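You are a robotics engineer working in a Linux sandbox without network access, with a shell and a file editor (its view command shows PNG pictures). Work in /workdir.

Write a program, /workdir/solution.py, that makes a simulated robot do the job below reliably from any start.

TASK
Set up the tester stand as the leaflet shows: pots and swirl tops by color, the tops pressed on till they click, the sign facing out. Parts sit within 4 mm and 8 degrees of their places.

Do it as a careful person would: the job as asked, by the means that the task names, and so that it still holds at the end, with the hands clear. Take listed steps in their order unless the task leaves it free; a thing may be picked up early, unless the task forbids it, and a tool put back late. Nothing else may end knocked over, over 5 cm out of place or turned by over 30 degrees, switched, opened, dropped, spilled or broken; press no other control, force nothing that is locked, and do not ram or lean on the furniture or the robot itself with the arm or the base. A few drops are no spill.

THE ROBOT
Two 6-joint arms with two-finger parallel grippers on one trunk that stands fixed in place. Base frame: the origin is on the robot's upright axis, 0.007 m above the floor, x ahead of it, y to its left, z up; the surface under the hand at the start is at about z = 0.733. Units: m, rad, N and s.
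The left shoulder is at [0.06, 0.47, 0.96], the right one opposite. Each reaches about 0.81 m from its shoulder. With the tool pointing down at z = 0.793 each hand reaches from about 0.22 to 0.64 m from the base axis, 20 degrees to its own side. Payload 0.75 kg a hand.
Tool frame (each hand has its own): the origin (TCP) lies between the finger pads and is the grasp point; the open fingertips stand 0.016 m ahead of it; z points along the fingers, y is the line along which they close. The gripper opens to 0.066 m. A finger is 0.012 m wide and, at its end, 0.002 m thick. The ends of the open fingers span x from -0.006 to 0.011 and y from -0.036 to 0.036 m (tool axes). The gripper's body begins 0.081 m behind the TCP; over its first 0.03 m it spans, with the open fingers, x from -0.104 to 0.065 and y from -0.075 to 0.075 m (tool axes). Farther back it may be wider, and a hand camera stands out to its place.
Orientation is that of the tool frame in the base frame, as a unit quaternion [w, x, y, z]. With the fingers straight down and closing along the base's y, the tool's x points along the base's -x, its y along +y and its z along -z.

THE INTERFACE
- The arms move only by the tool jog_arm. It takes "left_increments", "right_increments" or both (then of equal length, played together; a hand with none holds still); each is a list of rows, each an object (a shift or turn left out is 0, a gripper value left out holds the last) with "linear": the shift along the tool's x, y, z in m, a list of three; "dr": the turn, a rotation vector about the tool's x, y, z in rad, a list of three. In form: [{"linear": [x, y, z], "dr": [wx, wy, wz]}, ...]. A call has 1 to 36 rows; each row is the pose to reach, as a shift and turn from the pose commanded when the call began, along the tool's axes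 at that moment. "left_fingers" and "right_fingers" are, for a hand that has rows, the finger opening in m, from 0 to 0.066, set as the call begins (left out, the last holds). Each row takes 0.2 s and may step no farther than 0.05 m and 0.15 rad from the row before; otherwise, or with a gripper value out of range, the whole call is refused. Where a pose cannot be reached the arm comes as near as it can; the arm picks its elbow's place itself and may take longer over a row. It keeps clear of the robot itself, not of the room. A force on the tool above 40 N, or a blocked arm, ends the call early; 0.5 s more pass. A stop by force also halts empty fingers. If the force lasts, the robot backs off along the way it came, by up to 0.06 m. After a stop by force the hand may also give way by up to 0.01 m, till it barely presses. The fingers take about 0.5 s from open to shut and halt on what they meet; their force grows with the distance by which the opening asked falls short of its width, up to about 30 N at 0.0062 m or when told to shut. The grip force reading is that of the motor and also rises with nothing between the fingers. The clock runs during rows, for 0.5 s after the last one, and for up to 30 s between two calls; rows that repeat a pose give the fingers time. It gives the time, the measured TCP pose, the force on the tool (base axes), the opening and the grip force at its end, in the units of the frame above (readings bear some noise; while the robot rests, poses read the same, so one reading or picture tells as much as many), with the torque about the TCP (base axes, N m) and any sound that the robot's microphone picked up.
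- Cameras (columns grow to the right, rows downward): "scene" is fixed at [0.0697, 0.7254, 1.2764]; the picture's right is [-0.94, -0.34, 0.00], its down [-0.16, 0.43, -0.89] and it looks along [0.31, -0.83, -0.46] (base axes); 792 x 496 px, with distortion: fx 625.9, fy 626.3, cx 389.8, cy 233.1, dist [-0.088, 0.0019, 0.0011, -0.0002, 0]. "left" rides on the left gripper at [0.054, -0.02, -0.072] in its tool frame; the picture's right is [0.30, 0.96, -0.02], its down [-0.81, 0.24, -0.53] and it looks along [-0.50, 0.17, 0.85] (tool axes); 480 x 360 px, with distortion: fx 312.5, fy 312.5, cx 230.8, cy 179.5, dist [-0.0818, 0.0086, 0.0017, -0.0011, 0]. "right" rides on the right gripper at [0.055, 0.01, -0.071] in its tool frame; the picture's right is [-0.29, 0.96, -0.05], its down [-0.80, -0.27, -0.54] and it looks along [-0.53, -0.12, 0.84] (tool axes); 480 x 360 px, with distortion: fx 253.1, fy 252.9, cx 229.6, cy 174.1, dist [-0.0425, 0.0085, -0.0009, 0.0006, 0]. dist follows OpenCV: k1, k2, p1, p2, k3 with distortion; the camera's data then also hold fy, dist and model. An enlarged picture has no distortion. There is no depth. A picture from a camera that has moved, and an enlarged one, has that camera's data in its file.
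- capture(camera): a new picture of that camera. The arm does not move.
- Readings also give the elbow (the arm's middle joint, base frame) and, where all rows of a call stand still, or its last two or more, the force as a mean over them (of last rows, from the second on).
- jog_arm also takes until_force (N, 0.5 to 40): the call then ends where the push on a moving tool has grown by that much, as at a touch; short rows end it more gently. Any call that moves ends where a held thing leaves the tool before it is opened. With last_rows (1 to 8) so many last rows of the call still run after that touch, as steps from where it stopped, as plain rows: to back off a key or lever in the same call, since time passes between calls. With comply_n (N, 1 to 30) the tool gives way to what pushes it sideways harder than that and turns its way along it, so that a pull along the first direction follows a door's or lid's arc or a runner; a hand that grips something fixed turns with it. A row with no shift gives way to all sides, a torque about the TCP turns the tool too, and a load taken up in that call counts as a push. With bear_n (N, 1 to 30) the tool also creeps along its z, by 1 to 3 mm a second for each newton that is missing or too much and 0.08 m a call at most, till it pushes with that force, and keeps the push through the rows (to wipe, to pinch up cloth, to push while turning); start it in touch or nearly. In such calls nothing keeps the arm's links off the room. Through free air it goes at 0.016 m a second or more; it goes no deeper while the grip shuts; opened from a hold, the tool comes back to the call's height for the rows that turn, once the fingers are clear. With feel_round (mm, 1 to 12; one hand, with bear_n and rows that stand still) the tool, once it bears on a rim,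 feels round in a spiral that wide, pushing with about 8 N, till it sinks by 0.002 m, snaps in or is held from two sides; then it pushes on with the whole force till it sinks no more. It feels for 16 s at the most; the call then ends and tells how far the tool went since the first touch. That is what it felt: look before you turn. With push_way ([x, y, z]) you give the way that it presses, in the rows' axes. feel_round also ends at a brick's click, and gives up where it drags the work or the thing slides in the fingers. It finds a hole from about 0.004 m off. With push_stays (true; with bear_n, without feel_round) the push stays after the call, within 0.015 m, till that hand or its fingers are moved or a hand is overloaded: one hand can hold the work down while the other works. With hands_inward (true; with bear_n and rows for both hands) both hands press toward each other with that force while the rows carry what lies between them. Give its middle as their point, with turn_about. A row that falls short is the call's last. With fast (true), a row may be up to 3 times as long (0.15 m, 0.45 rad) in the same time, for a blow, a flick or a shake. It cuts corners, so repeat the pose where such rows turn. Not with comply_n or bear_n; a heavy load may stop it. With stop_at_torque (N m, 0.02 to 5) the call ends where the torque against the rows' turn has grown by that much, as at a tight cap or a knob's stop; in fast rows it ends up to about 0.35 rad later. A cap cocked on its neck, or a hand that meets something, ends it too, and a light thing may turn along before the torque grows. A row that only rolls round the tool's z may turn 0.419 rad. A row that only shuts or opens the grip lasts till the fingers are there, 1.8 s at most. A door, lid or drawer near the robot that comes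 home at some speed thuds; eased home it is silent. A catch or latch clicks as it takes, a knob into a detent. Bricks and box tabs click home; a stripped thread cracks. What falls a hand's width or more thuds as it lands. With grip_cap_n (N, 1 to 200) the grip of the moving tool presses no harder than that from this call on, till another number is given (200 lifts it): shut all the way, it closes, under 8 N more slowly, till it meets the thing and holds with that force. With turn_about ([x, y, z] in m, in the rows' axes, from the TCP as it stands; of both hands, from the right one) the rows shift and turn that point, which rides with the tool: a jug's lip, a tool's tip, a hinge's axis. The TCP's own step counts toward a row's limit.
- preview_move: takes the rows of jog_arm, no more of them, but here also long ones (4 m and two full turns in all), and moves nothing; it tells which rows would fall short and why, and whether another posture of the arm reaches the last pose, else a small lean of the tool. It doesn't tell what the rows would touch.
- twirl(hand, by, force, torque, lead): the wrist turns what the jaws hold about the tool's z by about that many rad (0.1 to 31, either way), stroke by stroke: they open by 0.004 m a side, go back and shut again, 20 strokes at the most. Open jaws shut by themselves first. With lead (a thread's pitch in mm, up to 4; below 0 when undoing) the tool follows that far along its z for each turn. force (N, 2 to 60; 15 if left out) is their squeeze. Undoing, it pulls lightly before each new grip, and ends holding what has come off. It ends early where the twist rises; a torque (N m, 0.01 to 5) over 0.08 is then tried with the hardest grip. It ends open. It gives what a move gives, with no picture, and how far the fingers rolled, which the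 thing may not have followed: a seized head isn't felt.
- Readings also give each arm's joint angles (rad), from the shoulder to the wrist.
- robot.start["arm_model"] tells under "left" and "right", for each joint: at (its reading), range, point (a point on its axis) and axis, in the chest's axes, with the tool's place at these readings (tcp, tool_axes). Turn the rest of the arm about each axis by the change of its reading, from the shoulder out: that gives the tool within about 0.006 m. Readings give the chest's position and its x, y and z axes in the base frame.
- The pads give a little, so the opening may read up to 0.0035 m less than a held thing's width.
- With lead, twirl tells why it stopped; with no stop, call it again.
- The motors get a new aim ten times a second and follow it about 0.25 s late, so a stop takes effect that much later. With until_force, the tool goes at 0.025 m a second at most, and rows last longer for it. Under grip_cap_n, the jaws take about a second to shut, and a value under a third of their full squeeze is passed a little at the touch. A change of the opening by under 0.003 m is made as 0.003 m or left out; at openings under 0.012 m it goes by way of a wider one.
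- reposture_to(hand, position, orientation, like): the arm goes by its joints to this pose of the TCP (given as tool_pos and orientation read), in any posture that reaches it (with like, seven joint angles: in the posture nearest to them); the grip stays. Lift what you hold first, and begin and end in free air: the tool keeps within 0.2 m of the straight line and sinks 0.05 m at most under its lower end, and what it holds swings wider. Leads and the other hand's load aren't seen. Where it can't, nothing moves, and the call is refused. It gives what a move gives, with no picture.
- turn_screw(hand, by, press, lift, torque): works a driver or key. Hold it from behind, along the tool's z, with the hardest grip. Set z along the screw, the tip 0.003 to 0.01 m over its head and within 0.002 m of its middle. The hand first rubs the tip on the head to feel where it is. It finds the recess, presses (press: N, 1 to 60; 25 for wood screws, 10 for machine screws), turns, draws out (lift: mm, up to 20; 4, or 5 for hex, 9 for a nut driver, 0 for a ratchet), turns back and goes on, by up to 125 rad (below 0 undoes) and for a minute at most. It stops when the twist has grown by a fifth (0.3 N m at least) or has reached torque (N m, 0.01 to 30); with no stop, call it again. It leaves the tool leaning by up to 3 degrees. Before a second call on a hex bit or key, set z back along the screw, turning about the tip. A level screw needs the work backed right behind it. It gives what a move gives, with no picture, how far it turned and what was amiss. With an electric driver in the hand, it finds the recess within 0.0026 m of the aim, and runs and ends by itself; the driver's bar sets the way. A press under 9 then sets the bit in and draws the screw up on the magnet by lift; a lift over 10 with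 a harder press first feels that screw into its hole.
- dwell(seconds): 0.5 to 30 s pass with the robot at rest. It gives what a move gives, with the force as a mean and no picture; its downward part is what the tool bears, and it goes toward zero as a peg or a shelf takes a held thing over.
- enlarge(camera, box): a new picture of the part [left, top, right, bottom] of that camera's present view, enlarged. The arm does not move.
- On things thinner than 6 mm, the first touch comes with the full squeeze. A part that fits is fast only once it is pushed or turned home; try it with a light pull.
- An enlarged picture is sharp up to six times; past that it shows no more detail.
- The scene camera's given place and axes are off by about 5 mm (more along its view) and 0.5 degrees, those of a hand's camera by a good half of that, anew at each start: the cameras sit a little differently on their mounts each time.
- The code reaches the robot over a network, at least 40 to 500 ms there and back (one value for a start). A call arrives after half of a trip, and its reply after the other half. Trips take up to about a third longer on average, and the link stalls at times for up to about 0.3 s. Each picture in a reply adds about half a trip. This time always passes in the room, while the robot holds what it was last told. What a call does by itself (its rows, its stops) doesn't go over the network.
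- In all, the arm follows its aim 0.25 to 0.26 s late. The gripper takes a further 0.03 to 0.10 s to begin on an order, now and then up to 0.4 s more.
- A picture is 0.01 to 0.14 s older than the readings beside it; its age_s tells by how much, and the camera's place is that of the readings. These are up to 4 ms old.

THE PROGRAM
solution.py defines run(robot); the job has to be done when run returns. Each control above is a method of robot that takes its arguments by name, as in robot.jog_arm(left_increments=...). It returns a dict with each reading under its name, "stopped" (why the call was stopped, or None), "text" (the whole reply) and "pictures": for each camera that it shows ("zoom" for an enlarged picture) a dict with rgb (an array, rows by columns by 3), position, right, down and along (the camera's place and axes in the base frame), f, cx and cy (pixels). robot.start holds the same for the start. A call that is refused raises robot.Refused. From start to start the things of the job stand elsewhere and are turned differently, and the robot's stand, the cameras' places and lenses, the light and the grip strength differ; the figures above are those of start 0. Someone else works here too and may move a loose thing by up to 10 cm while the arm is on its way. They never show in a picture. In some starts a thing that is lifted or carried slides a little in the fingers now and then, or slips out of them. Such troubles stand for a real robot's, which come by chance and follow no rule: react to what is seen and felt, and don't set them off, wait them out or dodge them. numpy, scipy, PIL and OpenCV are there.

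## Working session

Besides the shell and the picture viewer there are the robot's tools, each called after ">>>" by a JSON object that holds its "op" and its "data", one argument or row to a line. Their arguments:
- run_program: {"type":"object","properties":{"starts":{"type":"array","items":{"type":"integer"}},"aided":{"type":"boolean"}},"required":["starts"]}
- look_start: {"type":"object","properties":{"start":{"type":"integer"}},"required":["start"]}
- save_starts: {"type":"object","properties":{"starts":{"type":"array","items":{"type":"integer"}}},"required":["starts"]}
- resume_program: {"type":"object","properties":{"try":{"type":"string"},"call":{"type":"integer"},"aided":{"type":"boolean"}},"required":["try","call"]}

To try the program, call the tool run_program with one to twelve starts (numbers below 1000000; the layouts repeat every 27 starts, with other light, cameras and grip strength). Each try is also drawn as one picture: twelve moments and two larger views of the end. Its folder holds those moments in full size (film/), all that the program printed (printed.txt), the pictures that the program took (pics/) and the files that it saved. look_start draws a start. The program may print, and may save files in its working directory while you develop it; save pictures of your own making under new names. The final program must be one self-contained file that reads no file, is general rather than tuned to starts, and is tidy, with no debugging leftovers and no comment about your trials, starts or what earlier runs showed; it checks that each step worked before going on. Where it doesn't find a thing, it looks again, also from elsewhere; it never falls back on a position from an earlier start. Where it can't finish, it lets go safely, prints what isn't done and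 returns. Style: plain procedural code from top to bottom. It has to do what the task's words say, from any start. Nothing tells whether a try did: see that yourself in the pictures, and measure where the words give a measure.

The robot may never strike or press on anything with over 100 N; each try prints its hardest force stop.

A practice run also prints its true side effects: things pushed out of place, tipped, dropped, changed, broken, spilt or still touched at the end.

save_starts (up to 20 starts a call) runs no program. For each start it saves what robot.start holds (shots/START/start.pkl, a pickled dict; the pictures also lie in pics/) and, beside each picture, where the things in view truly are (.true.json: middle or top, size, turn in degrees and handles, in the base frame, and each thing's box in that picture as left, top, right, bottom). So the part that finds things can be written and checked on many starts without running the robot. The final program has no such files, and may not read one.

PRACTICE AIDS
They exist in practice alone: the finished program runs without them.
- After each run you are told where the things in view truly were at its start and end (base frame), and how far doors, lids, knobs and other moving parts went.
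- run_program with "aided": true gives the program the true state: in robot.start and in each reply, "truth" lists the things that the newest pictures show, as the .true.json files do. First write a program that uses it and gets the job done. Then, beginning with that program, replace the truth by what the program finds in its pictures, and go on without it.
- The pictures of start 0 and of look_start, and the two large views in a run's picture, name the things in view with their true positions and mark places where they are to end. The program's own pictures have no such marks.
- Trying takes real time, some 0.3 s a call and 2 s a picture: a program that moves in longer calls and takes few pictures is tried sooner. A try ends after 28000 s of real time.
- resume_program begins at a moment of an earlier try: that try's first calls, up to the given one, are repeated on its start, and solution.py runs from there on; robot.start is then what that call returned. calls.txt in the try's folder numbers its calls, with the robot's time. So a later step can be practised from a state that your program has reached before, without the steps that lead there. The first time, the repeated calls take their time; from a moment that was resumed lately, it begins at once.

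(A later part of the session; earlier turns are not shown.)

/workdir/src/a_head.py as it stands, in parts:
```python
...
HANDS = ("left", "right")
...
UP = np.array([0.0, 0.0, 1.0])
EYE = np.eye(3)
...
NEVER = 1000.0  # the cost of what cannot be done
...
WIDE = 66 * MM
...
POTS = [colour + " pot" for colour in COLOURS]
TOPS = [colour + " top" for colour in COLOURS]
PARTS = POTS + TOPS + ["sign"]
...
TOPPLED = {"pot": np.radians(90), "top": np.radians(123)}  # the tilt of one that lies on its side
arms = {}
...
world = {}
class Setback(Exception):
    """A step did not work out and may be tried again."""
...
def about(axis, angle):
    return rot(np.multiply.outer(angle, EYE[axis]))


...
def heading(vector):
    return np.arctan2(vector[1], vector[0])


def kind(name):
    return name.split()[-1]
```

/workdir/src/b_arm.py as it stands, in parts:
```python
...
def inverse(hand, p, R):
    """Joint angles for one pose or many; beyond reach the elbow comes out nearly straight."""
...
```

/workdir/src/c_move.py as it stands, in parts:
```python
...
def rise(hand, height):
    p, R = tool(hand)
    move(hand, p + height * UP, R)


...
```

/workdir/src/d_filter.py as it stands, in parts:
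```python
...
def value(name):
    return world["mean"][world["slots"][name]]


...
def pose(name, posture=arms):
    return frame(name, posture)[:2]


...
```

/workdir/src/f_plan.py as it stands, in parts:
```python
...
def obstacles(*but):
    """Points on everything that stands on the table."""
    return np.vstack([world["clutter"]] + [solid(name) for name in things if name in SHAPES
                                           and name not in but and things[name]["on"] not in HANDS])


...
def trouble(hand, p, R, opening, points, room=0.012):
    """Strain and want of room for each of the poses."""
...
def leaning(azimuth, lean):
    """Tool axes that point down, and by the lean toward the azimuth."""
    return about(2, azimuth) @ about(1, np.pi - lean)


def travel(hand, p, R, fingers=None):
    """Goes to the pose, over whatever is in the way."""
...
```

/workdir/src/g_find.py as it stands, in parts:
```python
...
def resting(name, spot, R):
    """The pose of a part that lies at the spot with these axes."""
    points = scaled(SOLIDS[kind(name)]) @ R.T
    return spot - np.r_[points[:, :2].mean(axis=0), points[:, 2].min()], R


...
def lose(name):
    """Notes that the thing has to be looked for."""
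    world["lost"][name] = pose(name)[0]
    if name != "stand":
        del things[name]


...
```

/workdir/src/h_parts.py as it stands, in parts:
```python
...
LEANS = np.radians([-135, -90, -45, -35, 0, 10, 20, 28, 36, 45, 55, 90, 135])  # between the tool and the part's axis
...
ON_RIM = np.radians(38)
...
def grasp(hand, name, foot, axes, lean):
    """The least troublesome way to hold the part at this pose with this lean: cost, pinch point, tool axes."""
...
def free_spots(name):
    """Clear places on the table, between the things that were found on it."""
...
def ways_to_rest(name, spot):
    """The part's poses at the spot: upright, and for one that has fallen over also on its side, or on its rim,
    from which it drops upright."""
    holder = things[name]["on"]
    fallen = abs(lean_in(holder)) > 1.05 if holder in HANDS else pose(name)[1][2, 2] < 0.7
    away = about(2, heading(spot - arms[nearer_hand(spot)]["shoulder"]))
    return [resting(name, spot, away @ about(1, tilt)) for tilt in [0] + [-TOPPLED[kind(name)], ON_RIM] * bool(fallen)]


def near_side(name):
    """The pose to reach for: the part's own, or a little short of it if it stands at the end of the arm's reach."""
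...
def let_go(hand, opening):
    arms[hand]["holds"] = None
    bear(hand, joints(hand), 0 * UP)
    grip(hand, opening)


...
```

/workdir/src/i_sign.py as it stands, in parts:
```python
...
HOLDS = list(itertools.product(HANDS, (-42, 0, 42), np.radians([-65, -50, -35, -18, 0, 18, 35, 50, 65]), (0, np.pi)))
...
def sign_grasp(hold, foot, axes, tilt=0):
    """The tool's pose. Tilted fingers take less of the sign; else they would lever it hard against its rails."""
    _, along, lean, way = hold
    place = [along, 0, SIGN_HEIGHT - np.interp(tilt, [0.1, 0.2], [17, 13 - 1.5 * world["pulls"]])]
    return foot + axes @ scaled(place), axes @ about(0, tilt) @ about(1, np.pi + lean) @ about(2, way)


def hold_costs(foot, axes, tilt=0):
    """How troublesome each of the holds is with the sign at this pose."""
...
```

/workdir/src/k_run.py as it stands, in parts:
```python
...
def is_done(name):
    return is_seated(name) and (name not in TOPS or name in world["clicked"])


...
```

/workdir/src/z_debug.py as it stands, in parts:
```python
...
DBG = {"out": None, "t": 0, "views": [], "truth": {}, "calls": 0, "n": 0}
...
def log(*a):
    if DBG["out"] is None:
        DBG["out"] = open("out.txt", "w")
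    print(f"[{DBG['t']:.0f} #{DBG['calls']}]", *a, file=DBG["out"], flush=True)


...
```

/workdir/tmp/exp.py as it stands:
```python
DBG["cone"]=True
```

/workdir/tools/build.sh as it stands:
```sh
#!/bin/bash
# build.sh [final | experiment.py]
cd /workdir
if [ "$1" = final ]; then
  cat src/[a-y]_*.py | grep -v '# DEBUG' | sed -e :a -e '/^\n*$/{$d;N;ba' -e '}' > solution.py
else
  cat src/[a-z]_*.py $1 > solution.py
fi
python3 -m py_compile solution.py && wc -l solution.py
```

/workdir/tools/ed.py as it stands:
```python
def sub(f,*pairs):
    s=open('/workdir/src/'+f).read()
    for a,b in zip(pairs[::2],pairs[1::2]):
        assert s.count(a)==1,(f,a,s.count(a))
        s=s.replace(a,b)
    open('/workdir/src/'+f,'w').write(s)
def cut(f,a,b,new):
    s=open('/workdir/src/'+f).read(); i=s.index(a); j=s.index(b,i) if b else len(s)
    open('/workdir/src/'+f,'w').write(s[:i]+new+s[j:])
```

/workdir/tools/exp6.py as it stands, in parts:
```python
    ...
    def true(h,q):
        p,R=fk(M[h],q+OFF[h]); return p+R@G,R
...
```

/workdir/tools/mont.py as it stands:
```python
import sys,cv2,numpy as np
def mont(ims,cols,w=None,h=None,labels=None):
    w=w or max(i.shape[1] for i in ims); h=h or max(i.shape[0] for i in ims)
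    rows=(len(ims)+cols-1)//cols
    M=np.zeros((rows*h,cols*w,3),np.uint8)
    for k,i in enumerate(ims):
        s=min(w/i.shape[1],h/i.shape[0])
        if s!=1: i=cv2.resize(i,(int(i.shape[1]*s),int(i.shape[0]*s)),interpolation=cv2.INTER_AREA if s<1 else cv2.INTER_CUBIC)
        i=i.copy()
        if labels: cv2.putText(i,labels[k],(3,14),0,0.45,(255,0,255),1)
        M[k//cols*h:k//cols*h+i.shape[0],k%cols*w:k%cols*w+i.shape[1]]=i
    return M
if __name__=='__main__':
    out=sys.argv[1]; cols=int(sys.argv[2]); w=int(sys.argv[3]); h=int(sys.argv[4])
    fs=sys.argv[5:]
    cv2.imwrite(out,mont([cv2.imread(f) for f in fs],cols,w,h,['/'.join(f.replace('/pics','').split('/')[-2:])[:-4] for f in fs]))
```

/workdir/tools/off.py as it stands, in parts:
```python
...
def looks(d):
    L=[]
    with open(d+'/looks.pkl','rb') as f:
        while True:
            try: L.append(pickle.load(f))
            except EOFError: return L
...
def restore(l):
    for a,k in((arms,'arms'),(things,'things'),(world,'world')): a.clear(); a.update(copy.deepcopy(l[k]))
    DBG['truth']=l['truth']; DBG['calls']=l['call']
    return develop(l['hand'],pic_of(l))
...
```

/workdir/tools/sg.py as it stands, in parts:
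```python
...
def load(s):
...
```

View /workdir/runs/026_start35/film.png

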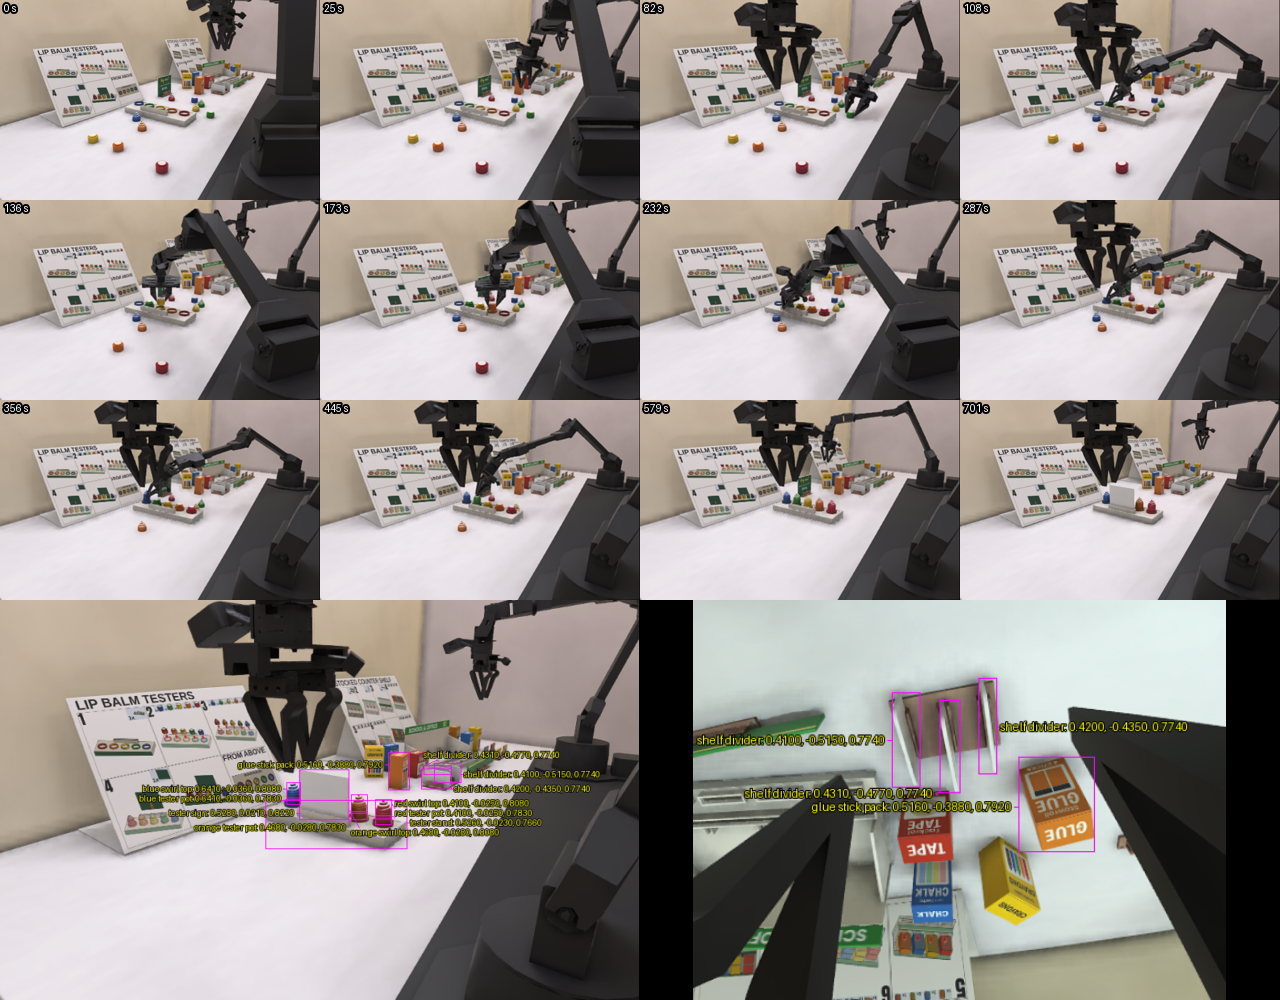

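```bash
cd /workdir && cat > tmp/drop.py <<'E'
rng=np.random.default_rng(0)
DROPPED=set()
def next_part(setbacks):
    if 'few' not in DBG:
        global rng
        rng=np.random.default_rng(int(value('size')[0]*1e6))
        c=rng.permutation(5)[:2]; DBG['few']=[POTS[c[0]],POTS[c[1]],TOPS[c[0]],TOPS[c[1]]]
    for n in DBG['few']:
        if not is_done(n) and setbacks.count(n)<8 and (n in POTS or is_done(n.replace('top','pot'))): return n
    raise StopIteration
_pick=pick
def pick(hand,name,lean):
    if name in DROPPED: return _pick(hand,name,lean)
    lean=min(LEANS[2:6],key=lambda l:grasp(hand,name,*pose(name),l)[0]+5*l)
    if grasp(hand,name,*pose(name),lean)[0]>=NEVER: lean=LEANS[8]
    _pick(hand,name,lean); DROPPED.add(name)
    opts=[]
    for spot in free_spots(name)[:8]:
        for az in rng.uniform(-1.2,1.2,3):
            R=leaning(heading(spot-arms[hand]['shoulder'])+az,min(lean+1.45,1.5))
            p=spot+(0.03+0.05*max(0,(lean+1.45-1.0))/0.5 if lean+1.45<1.5 else 0.085)*UP
            opts.append((trouble(hand,p,R[None],WIDE,obstacles(name))[0]+rng.uniform(0,3),p,R))
    c,p,R=min(opts,key=lambda o:o[0])
    log('DROP',name,c,p)
    if c>30: return
    travel(hand,p,R); lose(name); let_go(hand,WIDE); rise(hand,0.05)
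    raise Setback('test drop')
_do=do_the_job
def do_the_job(t):
    try: return _do(t)
    except StopIteration: return False
E
tools/build.sh tmp/drop.py
```

```text
1731 solution.py
```

>>> {"op": "run_program", "data": {
  "starts": [54,58,59],
  "aided": true
}}

```text
start 54: the program ran to its end; ended at 851 s after 419 calls; force stops 0; side effects: none; picture: runs/027_start54/film.png
truly, at the start (base frame, m): tester stand middle [0.409, 0.028, 0.754], turned -96.0 degrees; red tester pot middle [0.623, 0.268, 0.745], turned 57.0 degrees; orange tester pot middle [0.504, 0.277, 0.745], turned 157.0 degrees; yellow tester pot middle [0.236, 0.118, 0.745], turned 159.0 degrees; green tester pot middle [0.451, 0.25, 0.745], turned -105.0 degrees; blue tester pot middle [0.535, 0.201, 0.745], turned -68.0 degrees; tester sign middle [0.685, -0.217, 0.788], turned -80.0 degrees; red swirl top middle [0.518, -0.119, 0.75], turned -99.0 degrees; orange swirl top middle [0.602, -0.092, 0.75], turned 158.0 degrees; yellow swirl top middle [0.557, -0.254, 0.75], turned -119.0 degrees; green swirl top middle [0.548, -0.317, 0.75], turned 118.0 degrees; blue swirl top middle [0.445, -0.151, 0.75], turned -28.0 degrees; shelf divider middle [0.464, -0.429, 0.764], turned -85.0 degrees; shelf divider middle [0.497, -0.458, 0.764], turned -77.0 degrees; glue stick pack middle [0.612, -0.425, 0.778], turned -68.0 degrees; shelf divider middle [0.507, -0.513, 0.764], turned -81.0 degrees
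truly, at the end (base frame, m): tester stand middle [0.409, 0.028, 0.754], turned -96.0 degrees; red tester pot middle [0.623, 0.268, 0.745], turned 57.0 degrees; orange tester pot middle [0.504, 0.277, 0.745], turned 157.0 degrees; yellow tester pot middle [0.236, 0.118, 0.745], turned 159.0 degrees; green tester pot middle [0.396, -0.026, 0.769], turned -22.0 degrees; blue tester pot middle [0.389, -0.081, 0.769], turned -119.0 degrees; tester sign middle [0.685, -0.217, 0.788], turned -80.0 degrees; red swirl top middle [0.518, -0.119, 0.75], turned -99.0 degrees; orange swirl top middle [0.606, -0.095, 0.75], turned 158.0 degrees; yellow swirl top middle [0.557, -0.254, 0.75], turned -119.0 degrees; green swirl top middle [0.396, -0.026, 0.794], turned -31.0 degrees; blue swirl top middle [0.389, -0.081, 0.794], turned 24.0 degrees; shelf divider middle [0.464, -0.429, 0.764], turned -85.0 degrees; shelf divider middle [0.497, -0.458, 0.764], turned -77.0 degrees; shelf divider middle [0.507, -0.513, 0.764], turned -81.0 degrees; glue stick pack middle [0.612, -0.425, 0.778], turned -68.0 degrees
Setback: test drop
Setback: test drop
Setback: test drop
Setback: the blue top is not where it was
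Setback: test drop
Setback: the blue top is not where it was
Not done: red pot, orange pot, yellow pot, red top, orange top, yellow top, sign

start 58: the program ran to its end; ended at 579 s after 328 calls; force stops 0; side effects: none; picture: runs/027_start58/film.png
truly, at the start (base frame, m): tester stand middle [0.533, -0.005, 0.77], turned -84.0 degrees; red tester pot middle [0.382, -0.276, 0.761], turned 53.0 degrees; orange tester pot middle [0.491, 0.231, 0.761], turned -104.0 degrees; yellow tester pot middle [0.371, -0.165, 0.761], turned 83.0 degrees; green tester pot middle [0.424, 0.113, 0.761], turned -129.0 degrees; blue tester pot middle [0.521, -0.295, 0.761], turned -90.0 degrees; tester sign middle [0.681, -0.236, 0.805], turned -72.0 degrees; red swirl top middle [0.497, -0.213, 0.766], turned -59.0 degrees; orange swirl top middle [0.629, 0.166, 0.766], turned 66.0 degrees; yellow swirl top middle [0.616, 0.27, 0.766], turned 101.0 degrees; green swirl top middle [0.565, -0.35, 0.766], turned 20.0 degrees; blue swirl top middle [0.413, 0.185, 0.766], turned -73.0 degrees; shelf divider middle [0.445, -0.457, 0.779], turned -91.0 degrees
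truly, at the end (base frame, m): tester stand middle [0.533, -0.005, 0.77], turned -84.0 degrees; red tester pot middle [0.382, -0.276, 0.761], turned 53.0 degrees; orange tester pot middle [0.52, 0.05, 0.786], turned -28.0 degrees; yellow tester pot middle [0.371, -0.165, 0.761], turned 83.0 degrees; green tester pot middle [0.532, -0.062, 0.786], turned 46.0 degrees; blue tester pot middle [0.521, -0.295, 0.761], turned -90.0 degrees; tester sign middle [0.681, -0.236, 0.805], turned -72.0 degrees; red swirl top middle [0.497, -0.213, 0.766], turned -59.0 degrees; orange swirl top middle [0.52, 0.05, 0.811], turned -92.0 degrees; yellow swirl top middle [0.616, 0.27, 0.766], turned 101.0 degrees; green swirl top middle [0.532, -0.062, 0.811], turned -144.0 degrees; blue swirl top middle [0.413, 0.185, 0.766], turned -73.0 degrees; shelf divider middle [0.445, -0.457, 0.779], turned -91.0 degrees; shelf divider middle [0.444, -0.499, 0.779], turned -91.0 degrees; shelf divider middle [0.443, -0.541, 0.779], turned -91.0 degrees; glue stick pack middle [0.546, -0.43, 0.793], turned -78.0 degrees
Setback: test drop
Setback: test drop
Setback: test drop
Setback: test drop
Not done: red pot, yellow pot, blue pot, red top, yellow top, blue top, sign

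start 59: the program ran to its end; ended at 410 s after 200 calls; force stops 0; side effects: none; picture: runs/027_start59/film.png
truly, at the start (base frame, m): tester stand middle [0.425, -0.028, 0.752], turned 5.0 degrees; red tester pot middle [0.501, -0.225, 0.743], turned -159.0 degrees; orange tester pot middle [0.421, 0.13, 0.743], turned -48.0 degrees; yellow tester pot middle [0.481, 0.164, 0.743], turned -120.0 degrees; green tester pot middle [0.599, 0.114, 0.743], turned -88.0 degrees; blue tester pot middle [0.334, 0.164, 0.743], turned 67.0 degrees; tester sign middle [0.685, -0.34, 0.787], turned -90.0 degrees; red swirl top middle [0.649, -0.235, 0.748], turned 152.0 degrees; orange swirl top middle [0.409, -0.15, 0.748], turned -126.0 degrees; yellow swirl top middle [0.427, -0.339, 0.748], turned 62.0 degrees; green swirl top middle [0.485, -0.339, 0.748], turned -59.0 degrees; blue swirl top middle [0.446, 0.271, 0.748], turned -58.0 degrees; glue stick pack middle [0.536, -0.47, 0.774], turned -77.0 degrees
truly, at the end (base frame, m): tester stand middle [0.425, -0.028, 0.752], turned 5.0 degrees; red tester pot middle [0.501, -0.225, 0.743], turned -159.0 degrees; orange tester pot middle [0.421, 0.13, 0.743], turned -48.0 degrees; yellow tester pot middle [0.534, 0.227, 0.743], turned -98.0 degrees; green tester pot middle [0.599, 0.114, 0.743], turned -88.0 degrees; blue tester pot middle [0.536, -0.026, 0.768], turned 144.0 degrees; tester sign middle [0.685, -0.34, 0.787], turned -90.0 degrees; red swirl top middle [0.649, -0.235, 0.748], turned 152.0 degrees; orange swirl top middle [0.409, -0.15, 0.748], turned -126.0 degrees; yellow swirl top middle [0.427, -0.339, 0.748], turned 62.0 degrees; green swirl top middle [0.485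, -0.339, 0.748], turned -59.0 degrees; blue swirl top middle [0.536, -0.026, 0.793], turned 176.0 degrees; shelf divider middle [0.466, -0.544, 0.76], turned -90.0 degrees; glue stick pack middle [0.536, -0.47, 0.774], turned -77.0 degrees; shelf divider middle [0.466, -0.584, 0.76], turned -90.0 degrees; shelf divider middle [0.466, -0.624, 0.76], turned -90.0 degrees
Setback: test drop
Setback: there is no way to bring the yellow pot to its place
Setback: there is no way to bring the yellow pot to its place
Setback: there is no way to bring the yellow pot to its place
Setback: there is no way to bring the yellow pot to its place
Setback: there is no way to bring the yellow pot to its place
Setback: there is no way to bring the yellow pot to its place
Setback: there is no way to bring the yellow pot to its place
Setback: test drop
Setback: test drop
Setback: the blue top is not where it was
Not done: red pot, orange pot, yellow pot, green pot, red top, orange top, yellow top, green top, sign
```

```bash
cd /workdir && for s in 54 58 59; do echo == $s; grep -E "DROP|SETB|found|plan |False|guesses.*|FAILED" runs/027_start$s/out.txt | tail -n +13 | sed -e 's/np.float64//g' -e 's/\(\.[0-9][0-9][0-9]\)[0-9]*/\1/g' | cut -c1-150 | uniq | grep -v "test drop" | head -42; done
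```

```text
== 54
[55 #28] plan green pot ('left', (0.174)) 1 [ 0.395 -0.027  0.757] [0.03  0.218] 4.248
[101 #40] DROP green pot 1.841 [0.65  0.12  0.763]
[124 #50] guesses green pot [(0.85, [0.65, 0.19], 0), (0.72, [0.83, 0.02], 0), (0.71, [0.88, 0.01], -1)]
[124 #50] found green pot err[-1.0, -1.7, 1.5] tilt 92.9/90
[124 #50] plan green pot ('left', (-2.356)) 36 [0.421 0.233 0.749] [ 1.453 18.864] 33.865
[170 #72] plan green pot ('left', (-1.570)) 60 [0.481 0.203 0.749] [0.003 0.013] 10.241
[201 #92] plan green pot ('left', (-0.610)) 1 [ 0.394 -0.027  0.758] [0.863 1.375] 6.238
[237 #113] plan blue pot ('left', (0.349)) 1 [ 0.388 -0.081  0.758] [0.121 0.48 ] 4.600
[252 #123] DROP blue pot 1.666 [0.56  0.18  0.763]
[276 #133] guesses blue pot [(0.87, [0.53, 0.16], -1)]
[276 #133] found blue pot err[-0.6, -1.7, -1.4] tilt 179.4/180
[276 #133] plan blue pot ('left', (-2.356)) 39 [0.421 0.233 0.749] [3.022 1.762] 18.658
[315 #152] plan blue pot ('left', (-0.785)) 55 [0.315 0.156 0.743] [0.57  0.861] 9.859
[354 #172] plan blue pot ('left', (0.349)) 1 [ 0.388 -0.081  0.758] [0.736 0.481] 5.216
[395 #195] plan green top ('right', (0.174)) 1 [ 0.394 -0.027  0.777] [0.03 0.03] 4.060
[418 #207] DROP green top 23.167 [ 0.56  -0.     0.763]
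[441 #217] guesses green top [(0.87, [0.52, -0.04], -1), (0.86, [0.52, -0.04], -1), (0.74, [0.4, -0.03], 1), (0.73, [0.81, 0.29], -1), (0.51, [0.83, 0
[441 #217] found green top err[-1.9, -2.6, 0.7] tilt 119.8/123
[441 #217] plan green top ('left', (1.570)) 40 [0.401 0.246 0.743] [1.767 1.076] 11.061
[488 #239] plan green top ('left', (0.174)) 1 [ 0.394 -0.027  0.777] [0.129 0.216] 4.345
[516 #257] servo FAILED 3 [-0.9  1.9 -2.4] turn [ 0.6  0.4 -0.1] F [ 2.8 -3.8  9.3]
[540 #273] plan blue top ('right', (0.0)) 1 [ 0.388 -0.082  0.777] [0.068 0.   ] 4.067
[550 #276] look blue top err[68.9, -3.3, 0.3] tilt 0.0/0 False -0.01 chi-1; []
[550 #276] SETBACK blue top the blue top is not where it was
[563 #282] guesses blue top [(0.81, [0.37, -0.15], 1)]
[617 #308] guesses blue top [(0.87, [0.37, -0.15], 1), (0.87, [0.37, -0.15], 1), (0.86, [0.37, -0.15], 1), (0.86, [0.37, -0.15], 1), (0.86, [0.37, -0.
[617 #308] found blue top err[-3.0, -0.5, 0.4] tilt 0.0/0
[617 #308] plan blue top ('right', (0.0)) 1 [ 0.388 -0.082  0.777] [0.03 0.  ] 4.030
[640 #319] DROP blue top 4.007 [ 0.56  -0.     0.763]
[670 #330] guesses blue top [(0.84, [0.58, -0.07], -1)]
[670 #330] found blue top err[4.1, 1.4, 4.7] tilt 110.4/123
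[670 #330] plan blue top ('right', (2.356)) 51 [0.297 0.078 0.756] [18.897  3.689] 153.463
[684 #333] look blue top err[4.2, 1.4, 4.7] tilt 110.4/123 False 0.80 chi-1; []
[684 #333] SETBACK blue top the blue top is not where it was
[741 #361] guesses blue top [(0.9, [0.59, -0.06], -1), (0.89, [0.59, -0.07], -1), (0.89, [0.59, -0.06], -1), (0.89, [0.59, -0.07], -1), (0.85, [0.58, 
[741 #361] found blue top err[-1.0, -2.3, -0.0] tilt 126.6/123
[741 #361] plan blue top ('right', (1.570)) 31 [ 0.431 -0.216  0.743] [18.686  0.769] 27.672
[780 #381] plan blue top ('right', (1.505)) 58 [ 0.614 -0.291  0.743] [0.    4.191] 13.426
[803 #390] plan blue top ('right', (0.174)) 1 [ 0.388 -0.082  0.777] [0.049 0.03 ] 4.079
[832 #409] servo FAILED 3 [-0.9 -1.5 -1.8] turn [-0.4  0.3 -0. ] F [2.3 1.8 9.4]
== 58
[44 #28] plan orange pot ('left', (0.349)) 1 [0.523 0.056 0.773] [0.284 0.184] 4.468
[84 #40] DROP orange pot 1.082 [ 0.38  -0.06   0.779]
[111 #51] guesses orange pot [(0.87, [0.39, -0.01], -1)]
[111 #51] found orange pot err[-96.5, -245.5, -40.2] tilt 176.9/0 (old)
[111 #51] plan orange pot ('left', (2.356)) 3 [0.387 0.011 0.765] [2.547 2.552] 17.645
[131 #62] plan orange pot ('left', (2.486)) 18 [0.507 0.251 0.765] [0.    2.023] 13.849
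[149 #71] plan orange pot ('left', (0.959)) 1 [0.524 0.055 0.773] [2.407 2.816] 9.222
[183 #97] plan green pot ('right', (0.628)) 1 [ 0.537 -0.056  0.773] [0.674 0.912] 5.585
[204 #108] DROP green pot 1.622 [0.41  0.06  0.778]
[231 #119] guesses green pot [(0.86, [0.37, 0.04], -1)]
[231 #119] found green pot err[-51.9, -74.6, -40.1] tilt 178.7/0 (old)
[231 #119] plan green pot ('left', (2.356)) 3 [0.387 0.011 0.765] [4.77  2.461] 19.076
[264 #131] look green pot err[4.0, 4.5, -2.3] tilt 178.3/180 False 0.96 chi-1; []
[264 #131] plan green pot ('left', (2.418)) 21 [0.507 0.251 0.765] [0.    1.664] 12.738
[298 #142] plan green pot ('left', (0.785)) 1 [ 0.537 -0.056  0.773] [1.213 1.538] 6.750
[323 #160] servo FAILED 3 [-0.9  0.3 -1.8] turn [0.1 0.3 0. ] F [ 0.7 -0.6  3.2]
[328 #164] plan orange top ('left', (0.488)) 1 [0.524 0.055 0.793] [0.305 0.234] 4.539
[343 #174] DROP orange top 1.824 [0.5   0.24  0.778]
[366 #185] guesses orange top [(0.88, [0.52, 0.28], -1), (0.87, [0.52, 0.28], -1), (0.77, [0.52, 0.06], 1), (0.76, [0.52, 0.06], 1)]
[366 #185] found orange top err[0.6, 6.4, -0.5] tilt 119.6/123
[366 #185] plan orange top ('left', (1.570)) 25 [0.49  0.245 0.758] [1.008 0.769] 10.041
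[382 #195] plan orange top ('left', (1.632)) 40 [0.404 0.111 0.758] [0.    3.138] 11.671
[397 #203] plan orange top ('left', (0.349)) 1 [0.524 0.055 0.793] [0.239 0.149] 4.387
[442 #240] plan green top ('right', (0.349)) 1 [ 0.537 -0.056  0.793] [0.548 0.26 ] 4.807
[462 #253] DROP green top 1.768 [0.41  0.06  0.778]
[487 #264] guesses green top [(0.82, [0.38, -0.01], -1), (0.77, [0.53, -0.05], 1)]
[487 #264] found green top err[4.8, 4.4, -0.4] tilt 119.5/123
[487 #264] plan green top ('left', (2.356)) 3 [0.388 0.012 0.771] [0.945 0.306] 51.696
[502 #275] plan green top ('left', (2.433)) 39 [0.417 0.133 0.771] [0.    0.477] 16.684
[519 #284] plan green top ('left', (1.570)) 25 [0.49  0.245 0.758] [0.658 0.769] 10.664
[545 #303] plan green top ('left', (0.785)) 1 [ 0.537 -0.056  0.793] [1.241 1.218] 6.459
== 59
[52 #28] plan yellow pot ('left', (0.349)) 1 [ 0.427 -0.037  0.756] [0.18  0.166] 4.346
[95 #39] DROP yellow pot 1.760 [0.53  0.18  0.761]
[118 #49] guesses yellow pot [(0.88, [0.54, 0.22], -1), (0.88, [0.54, 0.23], -1), (0.63, [0.75, 0.0], 0)]
[118 #49] found yellow pot err[2.0, -2.6, -1.1] tilt 175.2/180
[118 #49] plan yellow pot ('right', (0.174)) 1 [ 0.427 -0.037  0.756] [1000.      0.03] 1000.0
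[118 #49] SETBACK yellow pot there is no way to bring the yellow pot to its place
[126 #51] plan yellow pot ('right', (0.174)) 1 [ 0.427 -0.037  0.756] [1000.      0.03] 1000.0
[126 #51] SETBACK yellow pot there is no way to bring the yellow pot to its place
[131 #53] plan yellow pot ('right', (0.174)) 1 [ 0.427 -0.037  0.756] [1000.      0.03] 1000.0
[131 #53] SETBACK yellow pot there is no way to bring the yellow pot to its place
[131 #53] plan yellow pot ('right', (0.174)) 1 [ 0.427 -0.037  0.756] [1000.      0.03] 1000.0
[131 #53] SETBACK yellow pot there is no way to bring the yellow pot to its place
[131 #53] plan yellow pot ('right', (0.174)) 1 [ 0.427 -0.037  0.756] [1000.      0.03] 1000.0
[131 #53] SETBACK yellow pot there is no way to bring the yellow pot to its place
[131 #53] plan yellow pot ('right', (0.174)) 1 [ 0.427 -0.037  0.756] [1000.      0.03] 1000.0
[131 #53] SETBACK yellow pot there is no way to bring the yellow pot to its place
[131 #53] plan yellow pot ('right', (0.174)) 1 [ 0.427 -0.037  0.756] [1000.      0.03] 1000.0
[131 #53] SETBACK yellow pot there is no way to bring the yellow pot to its place
[131 #53] plan blue pot ('right', (0.628)) 1 [ 0.538 -0.027  0.756] [0.64  0.742] 5.381
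[161 #66] DROP blue pot 1.642 [ 0.65  -0.09   0.761]
[183 #76] guesses blue pot [(0.86, [0.61, -0.09], -1)]
[183 #76] found blue pot err[1.9, -2.4, -1.6] tilt 179.8/180
[183 #76] plan blue pot ('right', (-2.356)) 18 [ 0.391 -0.232  0.747] [2.231 1.215] 14.483
[208 #91] look blue pot err[0.9, -2.0, -1.7] tilt 90.4/91 False 0.93 chi-1; []
[217 #98] plan blue pot ('right', (-0.785)) 1 [ 0.538 -0.027  0.756] [0.839 2.451] 7.289
[254 #120] plan blue top ('left', (0.628)) 1 [ 0.538 -0.027  0.775] [1.255 0.586] 5.840
[274 #132] DROP blue top 2.387 [0.44  0.24  0.761]
[296 #142] guesses blue top [(0.87, [0.39, 0.24], -1), (0.87, [0.39, 0.24], -1)]
[296 #142] found blue top err[2.8, -1.0, 0.1] tilt 118.9/123
[296 #142] plan blue top ('left', (1.570)) 16 [0.431 0.246 0.741] [36.757  0.769] 46.106
[320 #154] plan blue top ('left', (1.663)) 19 [0.346 0.17  0.741] [0.   3.06] 12.004
[342 #163] look blue top err[13.5, 12.2, -0.0] tilt 0.0/0 False 0.83 chi-1; []
[342 #163] SETBACK blue top the blue top is not where it was
[357 #169] guesses blue top [(0.83, [0.34, 0.16], 1), (0.83, [0.33, 0.16], 1), (0.78, [0.53, -0.02], 1), (0.77, [0.53, -0.02], 1)]
[357 #169] found blue top err[2.3, -0.7, -0.1] tilt 0.0/0
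[357 #169] plan blue top ('right', (0.628)) 1 [ 0.538 -0.027  0.775] [0.646 0.535] 5.180
```

```bash
cd /workdir && cat > tmp/t2.py <<'E'
exec(open('/workdir/tools/off.py').read())
L=looks('runs/027_start59'); l=[l for l in L if l['call']>53][0]; restore(l)
name='yellow pot'
print(pose(name),value('table'),near_side(name)[0],len(free_spots(name)))
print([round(float(grasp('left',name,*near_side(name),lean)[0]),1) for lean in LEANS])
for spot in free_spots(name): print(spot,[[round(float(min(grasp(h,name,*pl,lean)[0] for h in HANDS))) for lean in LEANS[[0,1,2,9,11,12]]] for pl in ways_to_rest(name,spot)[1:2]])
E
python3 tmp/t2.py
```

```text
(array([0.537, 0.225, 0.754]), array([[-0.99 , -0.117, -0.076],
       [-0.115,  0.993, -0.035],
       [ 0.08 , -0.026, -0.996]])) [0.731] [0.537 0.225 0.754] 17
[1.4, 1000.0, 1000.0, 1000.0, 1000.0, 1000.0, 1000.0, 1000.0, 1000.0, 1000.0, 1000.0, 1000.0, 2.9]
[ 0.65  -0.09   0.731] [[1001, 1000, 3, 1001, 1000, 1001]]
[ 0.59  -0.15   0.731] [[1001, 1000, 13, 1001, 1000, 1001]]
[0.53  0.18  0.731] [[1001, 0, 21, 1001, 1000, 1001]]
[ 0.65  -0.15   0.731] [[1001, 1000, 6, 1001, 1000, 1001]]
[ 0.38  -0.24   0.731] [[1, 0, 1, 1001, 1000, 1001]]
[ 0.62  -0.     0.731] [[1001, 1000, 1001, 1001, 1000, 1001]]
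[0.5   0.09  0.731] [[1001, 1, 7, 1001, 1000, 1001]]
[ 0.53  -0.15   0.731] [[1001, 0, 6, 1001, 1000, 1001]]
[0.32  0.09  0.731] [[50, 0, 56, 1001, 1000, 30]]
[ 0.59  -0.33   0.731] [[1001, 0, 24, 1001, 1000, 1001]]
[ 0.32  -0.15   0.731] [[48, 0, 67, 1001, 1000, 1001]]
[0.47  0.18  0.731] [[1001, 0, 2, 1001, 1000, 1001]]
[0.41  0.21  0.731] [[1001, 0, 1, 1001, 1000, 1001]]
[ 0.56  -0.27   0.731] [[1001, 0, 7, 1001, 1000, 1001]]
[ 0.44  -0.27   0.731] [[1001, 0, 3, 1001, 1000, 1001]]
[ 0.59  -0.21   0.731] [[1001, 2, 8, 1001, 1000, 1001]]
[ 0.44  -0.21   0.731] [[1001, 0, 1, 1001, 1000, 1001]]
```

```bash
cd /workdir && cat > tmp/e1.py <<'E'
exec(open('/workdir/tools/ed.py').read())
sub('h_parts.py','''    return [resting(name, spot, away @ about(1, tilt)) for tilt in [0] + [-TOPPLED[kind(name)], ON_RIM] * bool(fallen)]
''','''    tilted = [about(1, -TOPPLED[kind(name)]), about(0, TOPPLED[kind(name)]), about(1, ON_RIM)]
    return [resting(name, spot, away @ R) for R in [EYE] + tilted * bool(fallen)]
''')
E
python3 tmp/e1.py
cat > tmp/t2.py <<'E'
import json,glob,numpy as np
for s in range(14):
    T={}
    for f in glob.glob(f'shots/{s}/**/*.true.json',recursive=True):
        j=json.load(open(f))
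        for t in (j if isinstance(j,list) else j.get('things',[])): T[t['name']]=t
    g=T['tester sign']; st=T['tester stand']
    c=np.array(g['centre'][:2]); d=c-[0.06,-0.47]; y=np.radians(g['yaw']); n=np.array([-np.sin(y),np.cos(y)]); a=np.array([np.cos(y),np.sin(y)])
    far=max(min(np.hypot(t['centre'][0]-.06,t['centre'][1]-k) for k in(.47,-.47)) for nme,t in T.items() if 'pot' in nme or 'top' in nme)
    print(s,np.round(c,3),g['yaw'],'r %.3f plane %.3f along %.3f'%(np.hypot(*d),d@n,d@a),'| from base r %.3f az %.0f plane %.3f along %.3f'%(np.hypot(*c),np.degrees(np.arctan2(c[1],c[0])),c@n,c@a),'| stand',np.round(st['centre'][:2],2),st['yaw'],'farpart %.3f'%far)
E
python3 tmp/t2.py
```

```text
0 [ 0.685 -0.217] -80.0 r 0.674 plane 0.659 along -0.141 | from base r 0.719 az -18 plane 0.637 along 0.333 | stand [0.41 0.03] -96.0 farpart 0.661
1 [ 0.673 -0.24 ] -92.0 r 0.655 plane 0.605 along -0.251 | from base r 0.715 az -20 plane 0.681 along 0.216 | stand [0.49 0.05] -111.0 farpart 0.702
2 [ 0.69  -0.189] -80.0 r 0.690 plane 0.669 along -0.167 | from base r 0.715 az -15 plane 0.647 along 0.306 | stand [0.49 0.05] -161.0 farpart 0.685
3 [ 0.706 -0.296] -92.0 r 0.669 plane 0.640 along -0.196 | from base r 0.766 az -23 plane 0.716 along 0.271 | stand [ 0.49 -0.06] 17.0 farpart 0.630
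4 [ 0.681 -0.236] -72.0 r 0.664 plane 0.663 along -0.031 | from base r 0.721 az -19 plane 0.575 along 0.435 | stand [ 0.53 -0.  ] -84.0 farpart 0.645
5 [ 0.685 -0.34 ] -90.0 r 0.638 plane 0.625 along -0.130 | from base r 0.765 az -26 plane 0.685 along 0.340 | stand [ 0.42 -0.03] 5.0 farpart 0.646
6 [ 0.685 -0.317] -86.0 r 0.643 plane 0.634 along -0.109 | from base r 0.755 az -25 plane 0.661 along 0.364 | stand [ 0.43 -0.04] 156.0 farpart 0.595
7 [ 0.739 -0.336] -82.0 r 0.692 plane 0.691 along -0.038 | from base r 0.812 az -24 plane 0.685 along 0.436 | stand [ 0.51 -0.07] 7.0 farpart 0.641
8 [ 0.665 -0.245] -97.0 r 0.645 plane 0.573 along -0.297 | from base r 0.709 az -20 plane 0.690 along 0.162 | stand [0.54 0.02] -2.0 farpart 0.643
9 [ 0.641 -0.265] -90.0 r 0.616 plane 0.581 along -0.205 | from base r 0.694 az -22 plane 0.641 along 0.265 | stand [0.46 0.07] 33.0 farpart 0.734
10 [ 0.597 -0.451] -102.0 r 0.537 plane 0.521 along -0.130 | from base r 0.748 az -37 plane 0.678 along 0.317 | stand [ 0.42 -0.08] -16.0 farpart 0.637
11 [ 0.671 -0.273] -97.0 r 0.642 plane 0.582 along -0.270 | from base r 0.724 az -22 plane 0.699 along 0.189 | stand [0.46 0.08] 136.0 farpart 0.651
12 [ 0.73  -0.256] -75.0 r 0.703 plane 0.703 along -0.033 | from base r 0.774 az -19 plane 0.639 along 0.436 | stand [0.45 0.03] 35.0 farpart 0.691
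13 [ 0.627 -0.368] -95.0 r 0.576 plane 0.556 along -0.151 | from base r 0.727 az -30 plane 0.657 along 0.312 | stand [ 0.46 -0.11] 174.0 farpart 0.674
```

```bash
cd /workdir && cat > tmp/t2.py <<'E'
exec(open('/workdir/tools/off.py').read())
L=looks('runs/026_start39'); l=[l for l in L if l['call']==371][0]; restore(l)
p,R=pose('sign'); print(p,value('table'),value('size'),arms['right']['lengths'],arms['right']['limits'])
for d in (0,0.01,0.02,0.03,0.04,0.05):
    q=p+d*R[:,1]
    T=np.radians(np.arange(20,90,2))
    C=np.array([hold_costs(q,R,t)-(max(t - 0.05, 0) / 0.085) ** 2 for t in T])
    i=np.argmax(C.min(axis=1)<500); h=HOLDS[C[i].argmin()]
    print(d,round(np.degrees(T[i])),C[i].min().round(1),h,inverse('right',*sign_grasp(h,q,R,T[i])))
E
python3 tmp/t2.py; grep -E "pull" runs/026_start39/out.txt runs/026_start34/out.txt | cut -d: -f2 | cut -c1-120
```

```text
[ 0.728 -0.256  0.735] [0.73] [1.] [0.306 0.3   0.2  ] [[-3.054 -1.619 -0.161 -3.055 -1.833 -3.053]
 [ 3.055  1.418  2.911  3.054  2.199  3.055]]
0 32 2.6 ('right', 0, np.float64(0.0), 3.141592653589793) [ 0.324  1.301  0.374 -0.039  0.923 -1.493]
0.01 36 2.1 ('right', 0, np.float64(0.0), 3.141592653589793) [ 0.325  1.289  0.426 -0.048  0.814 -1.486]
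0.02 38 2.7 ('right', 0, np.float64(0.0), 0) [ 0.312  1.324  0.372 -0.041  0.798  1.641]
0.03 42 2.4 ('right', 0, np.float64(0.0), 3.141592653589793) [ 0.324  1.326  0.401 -0.062  0.699 -1.475]
0.04 44 11.5 ('right', 42, np.float64(0.0), 3.141592653589793) [ 0.254  1.362  0.345  0.011  0.681 -1.584]
0.05 48 4.8 ('right', 0, np.float64(0.0), 0) [ 0.312  1.379  0.347 -0.064  0.594  1.66 ]
[544 #381] pull [3. 0.] [ 0.5 -1.7  1.5] [-6.8 -2.9  2.3] 0.0108 33.0
[546 #382] pull [3.  9.6] [-0.2  2.5 11. ] [-8.3 -2.3 -3.5] 0.0116 34.0
[548 #383] pull [ 0.6 14.4] [ 0.7 -3.2 15.8] [ 5.6  2.8 -1.1] 0.0097 33.0
[550 #384] pull [ 0.  15.2] [  4.7 -28.9  12.2] [ 6.5  2.6 -0.5] 0.0035 26.0
[550 #385] pull [ 0.8 15.7] [  3.8 -35.3  10.3] [ 9.3  4.4 -0.7] 0.0024 25.0
[552 #386] pull [ 1.7 20.8] [  3.2 -35.3  15.8] [ 8.2  5.2 -1. ] 0.0024 25.0
[552 #387] pull [ 0.9 23.7] [  3.  -34.6  19.2] [ 8.1  3.4 -1.2] 0.0019 25.0
[514 #351] pull [3. 0.] [ 0.5 -2.3 -1.8] [-9.8 -2.1  5. ] 0.0096 28.0
[516 #352] pull [ 3.  13.9] [-0.9  2.6 12.1] [-7.6 -1.6 -2.5] 0.0096 29.0
[518 #353] pull [ 0.  14.5] [  2.6 -20.3  10.3] [ 9.   2.5 -0.4] 0.0038 23.0
[520 #354] pull [ 0.9 18.4] [  2.8 -24.5  13.3] [-7.4 -1.7  1. ] 0.0029 22.0
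[521 #355] pull [ 0.5 23.3] [  3.  -28.6  17.2] [-2.8 -1.3 -0.7] 0.0017 21.0
```

```bash
cd /workdir && cat > tmp/sign.py <<'E'
def next_part(setbacks):
    if not is_done('sign') and setbacks.count('sign')<5 and 'sign' not in world['lost']: return 'sign'
    raise StopIteration
_do=do_the_job
def do_the_job(t):
    try: return _do(t)
    except StopIteration: return False
PARTS_=PARTS
E
cat tmp/sign.py > tmp/exp.py; echo 'TILTS=np.radians([42,44])' >> tmp/exp.py; tools/build.sh tmp/exp.py
```

```text
1710 solution.py
```

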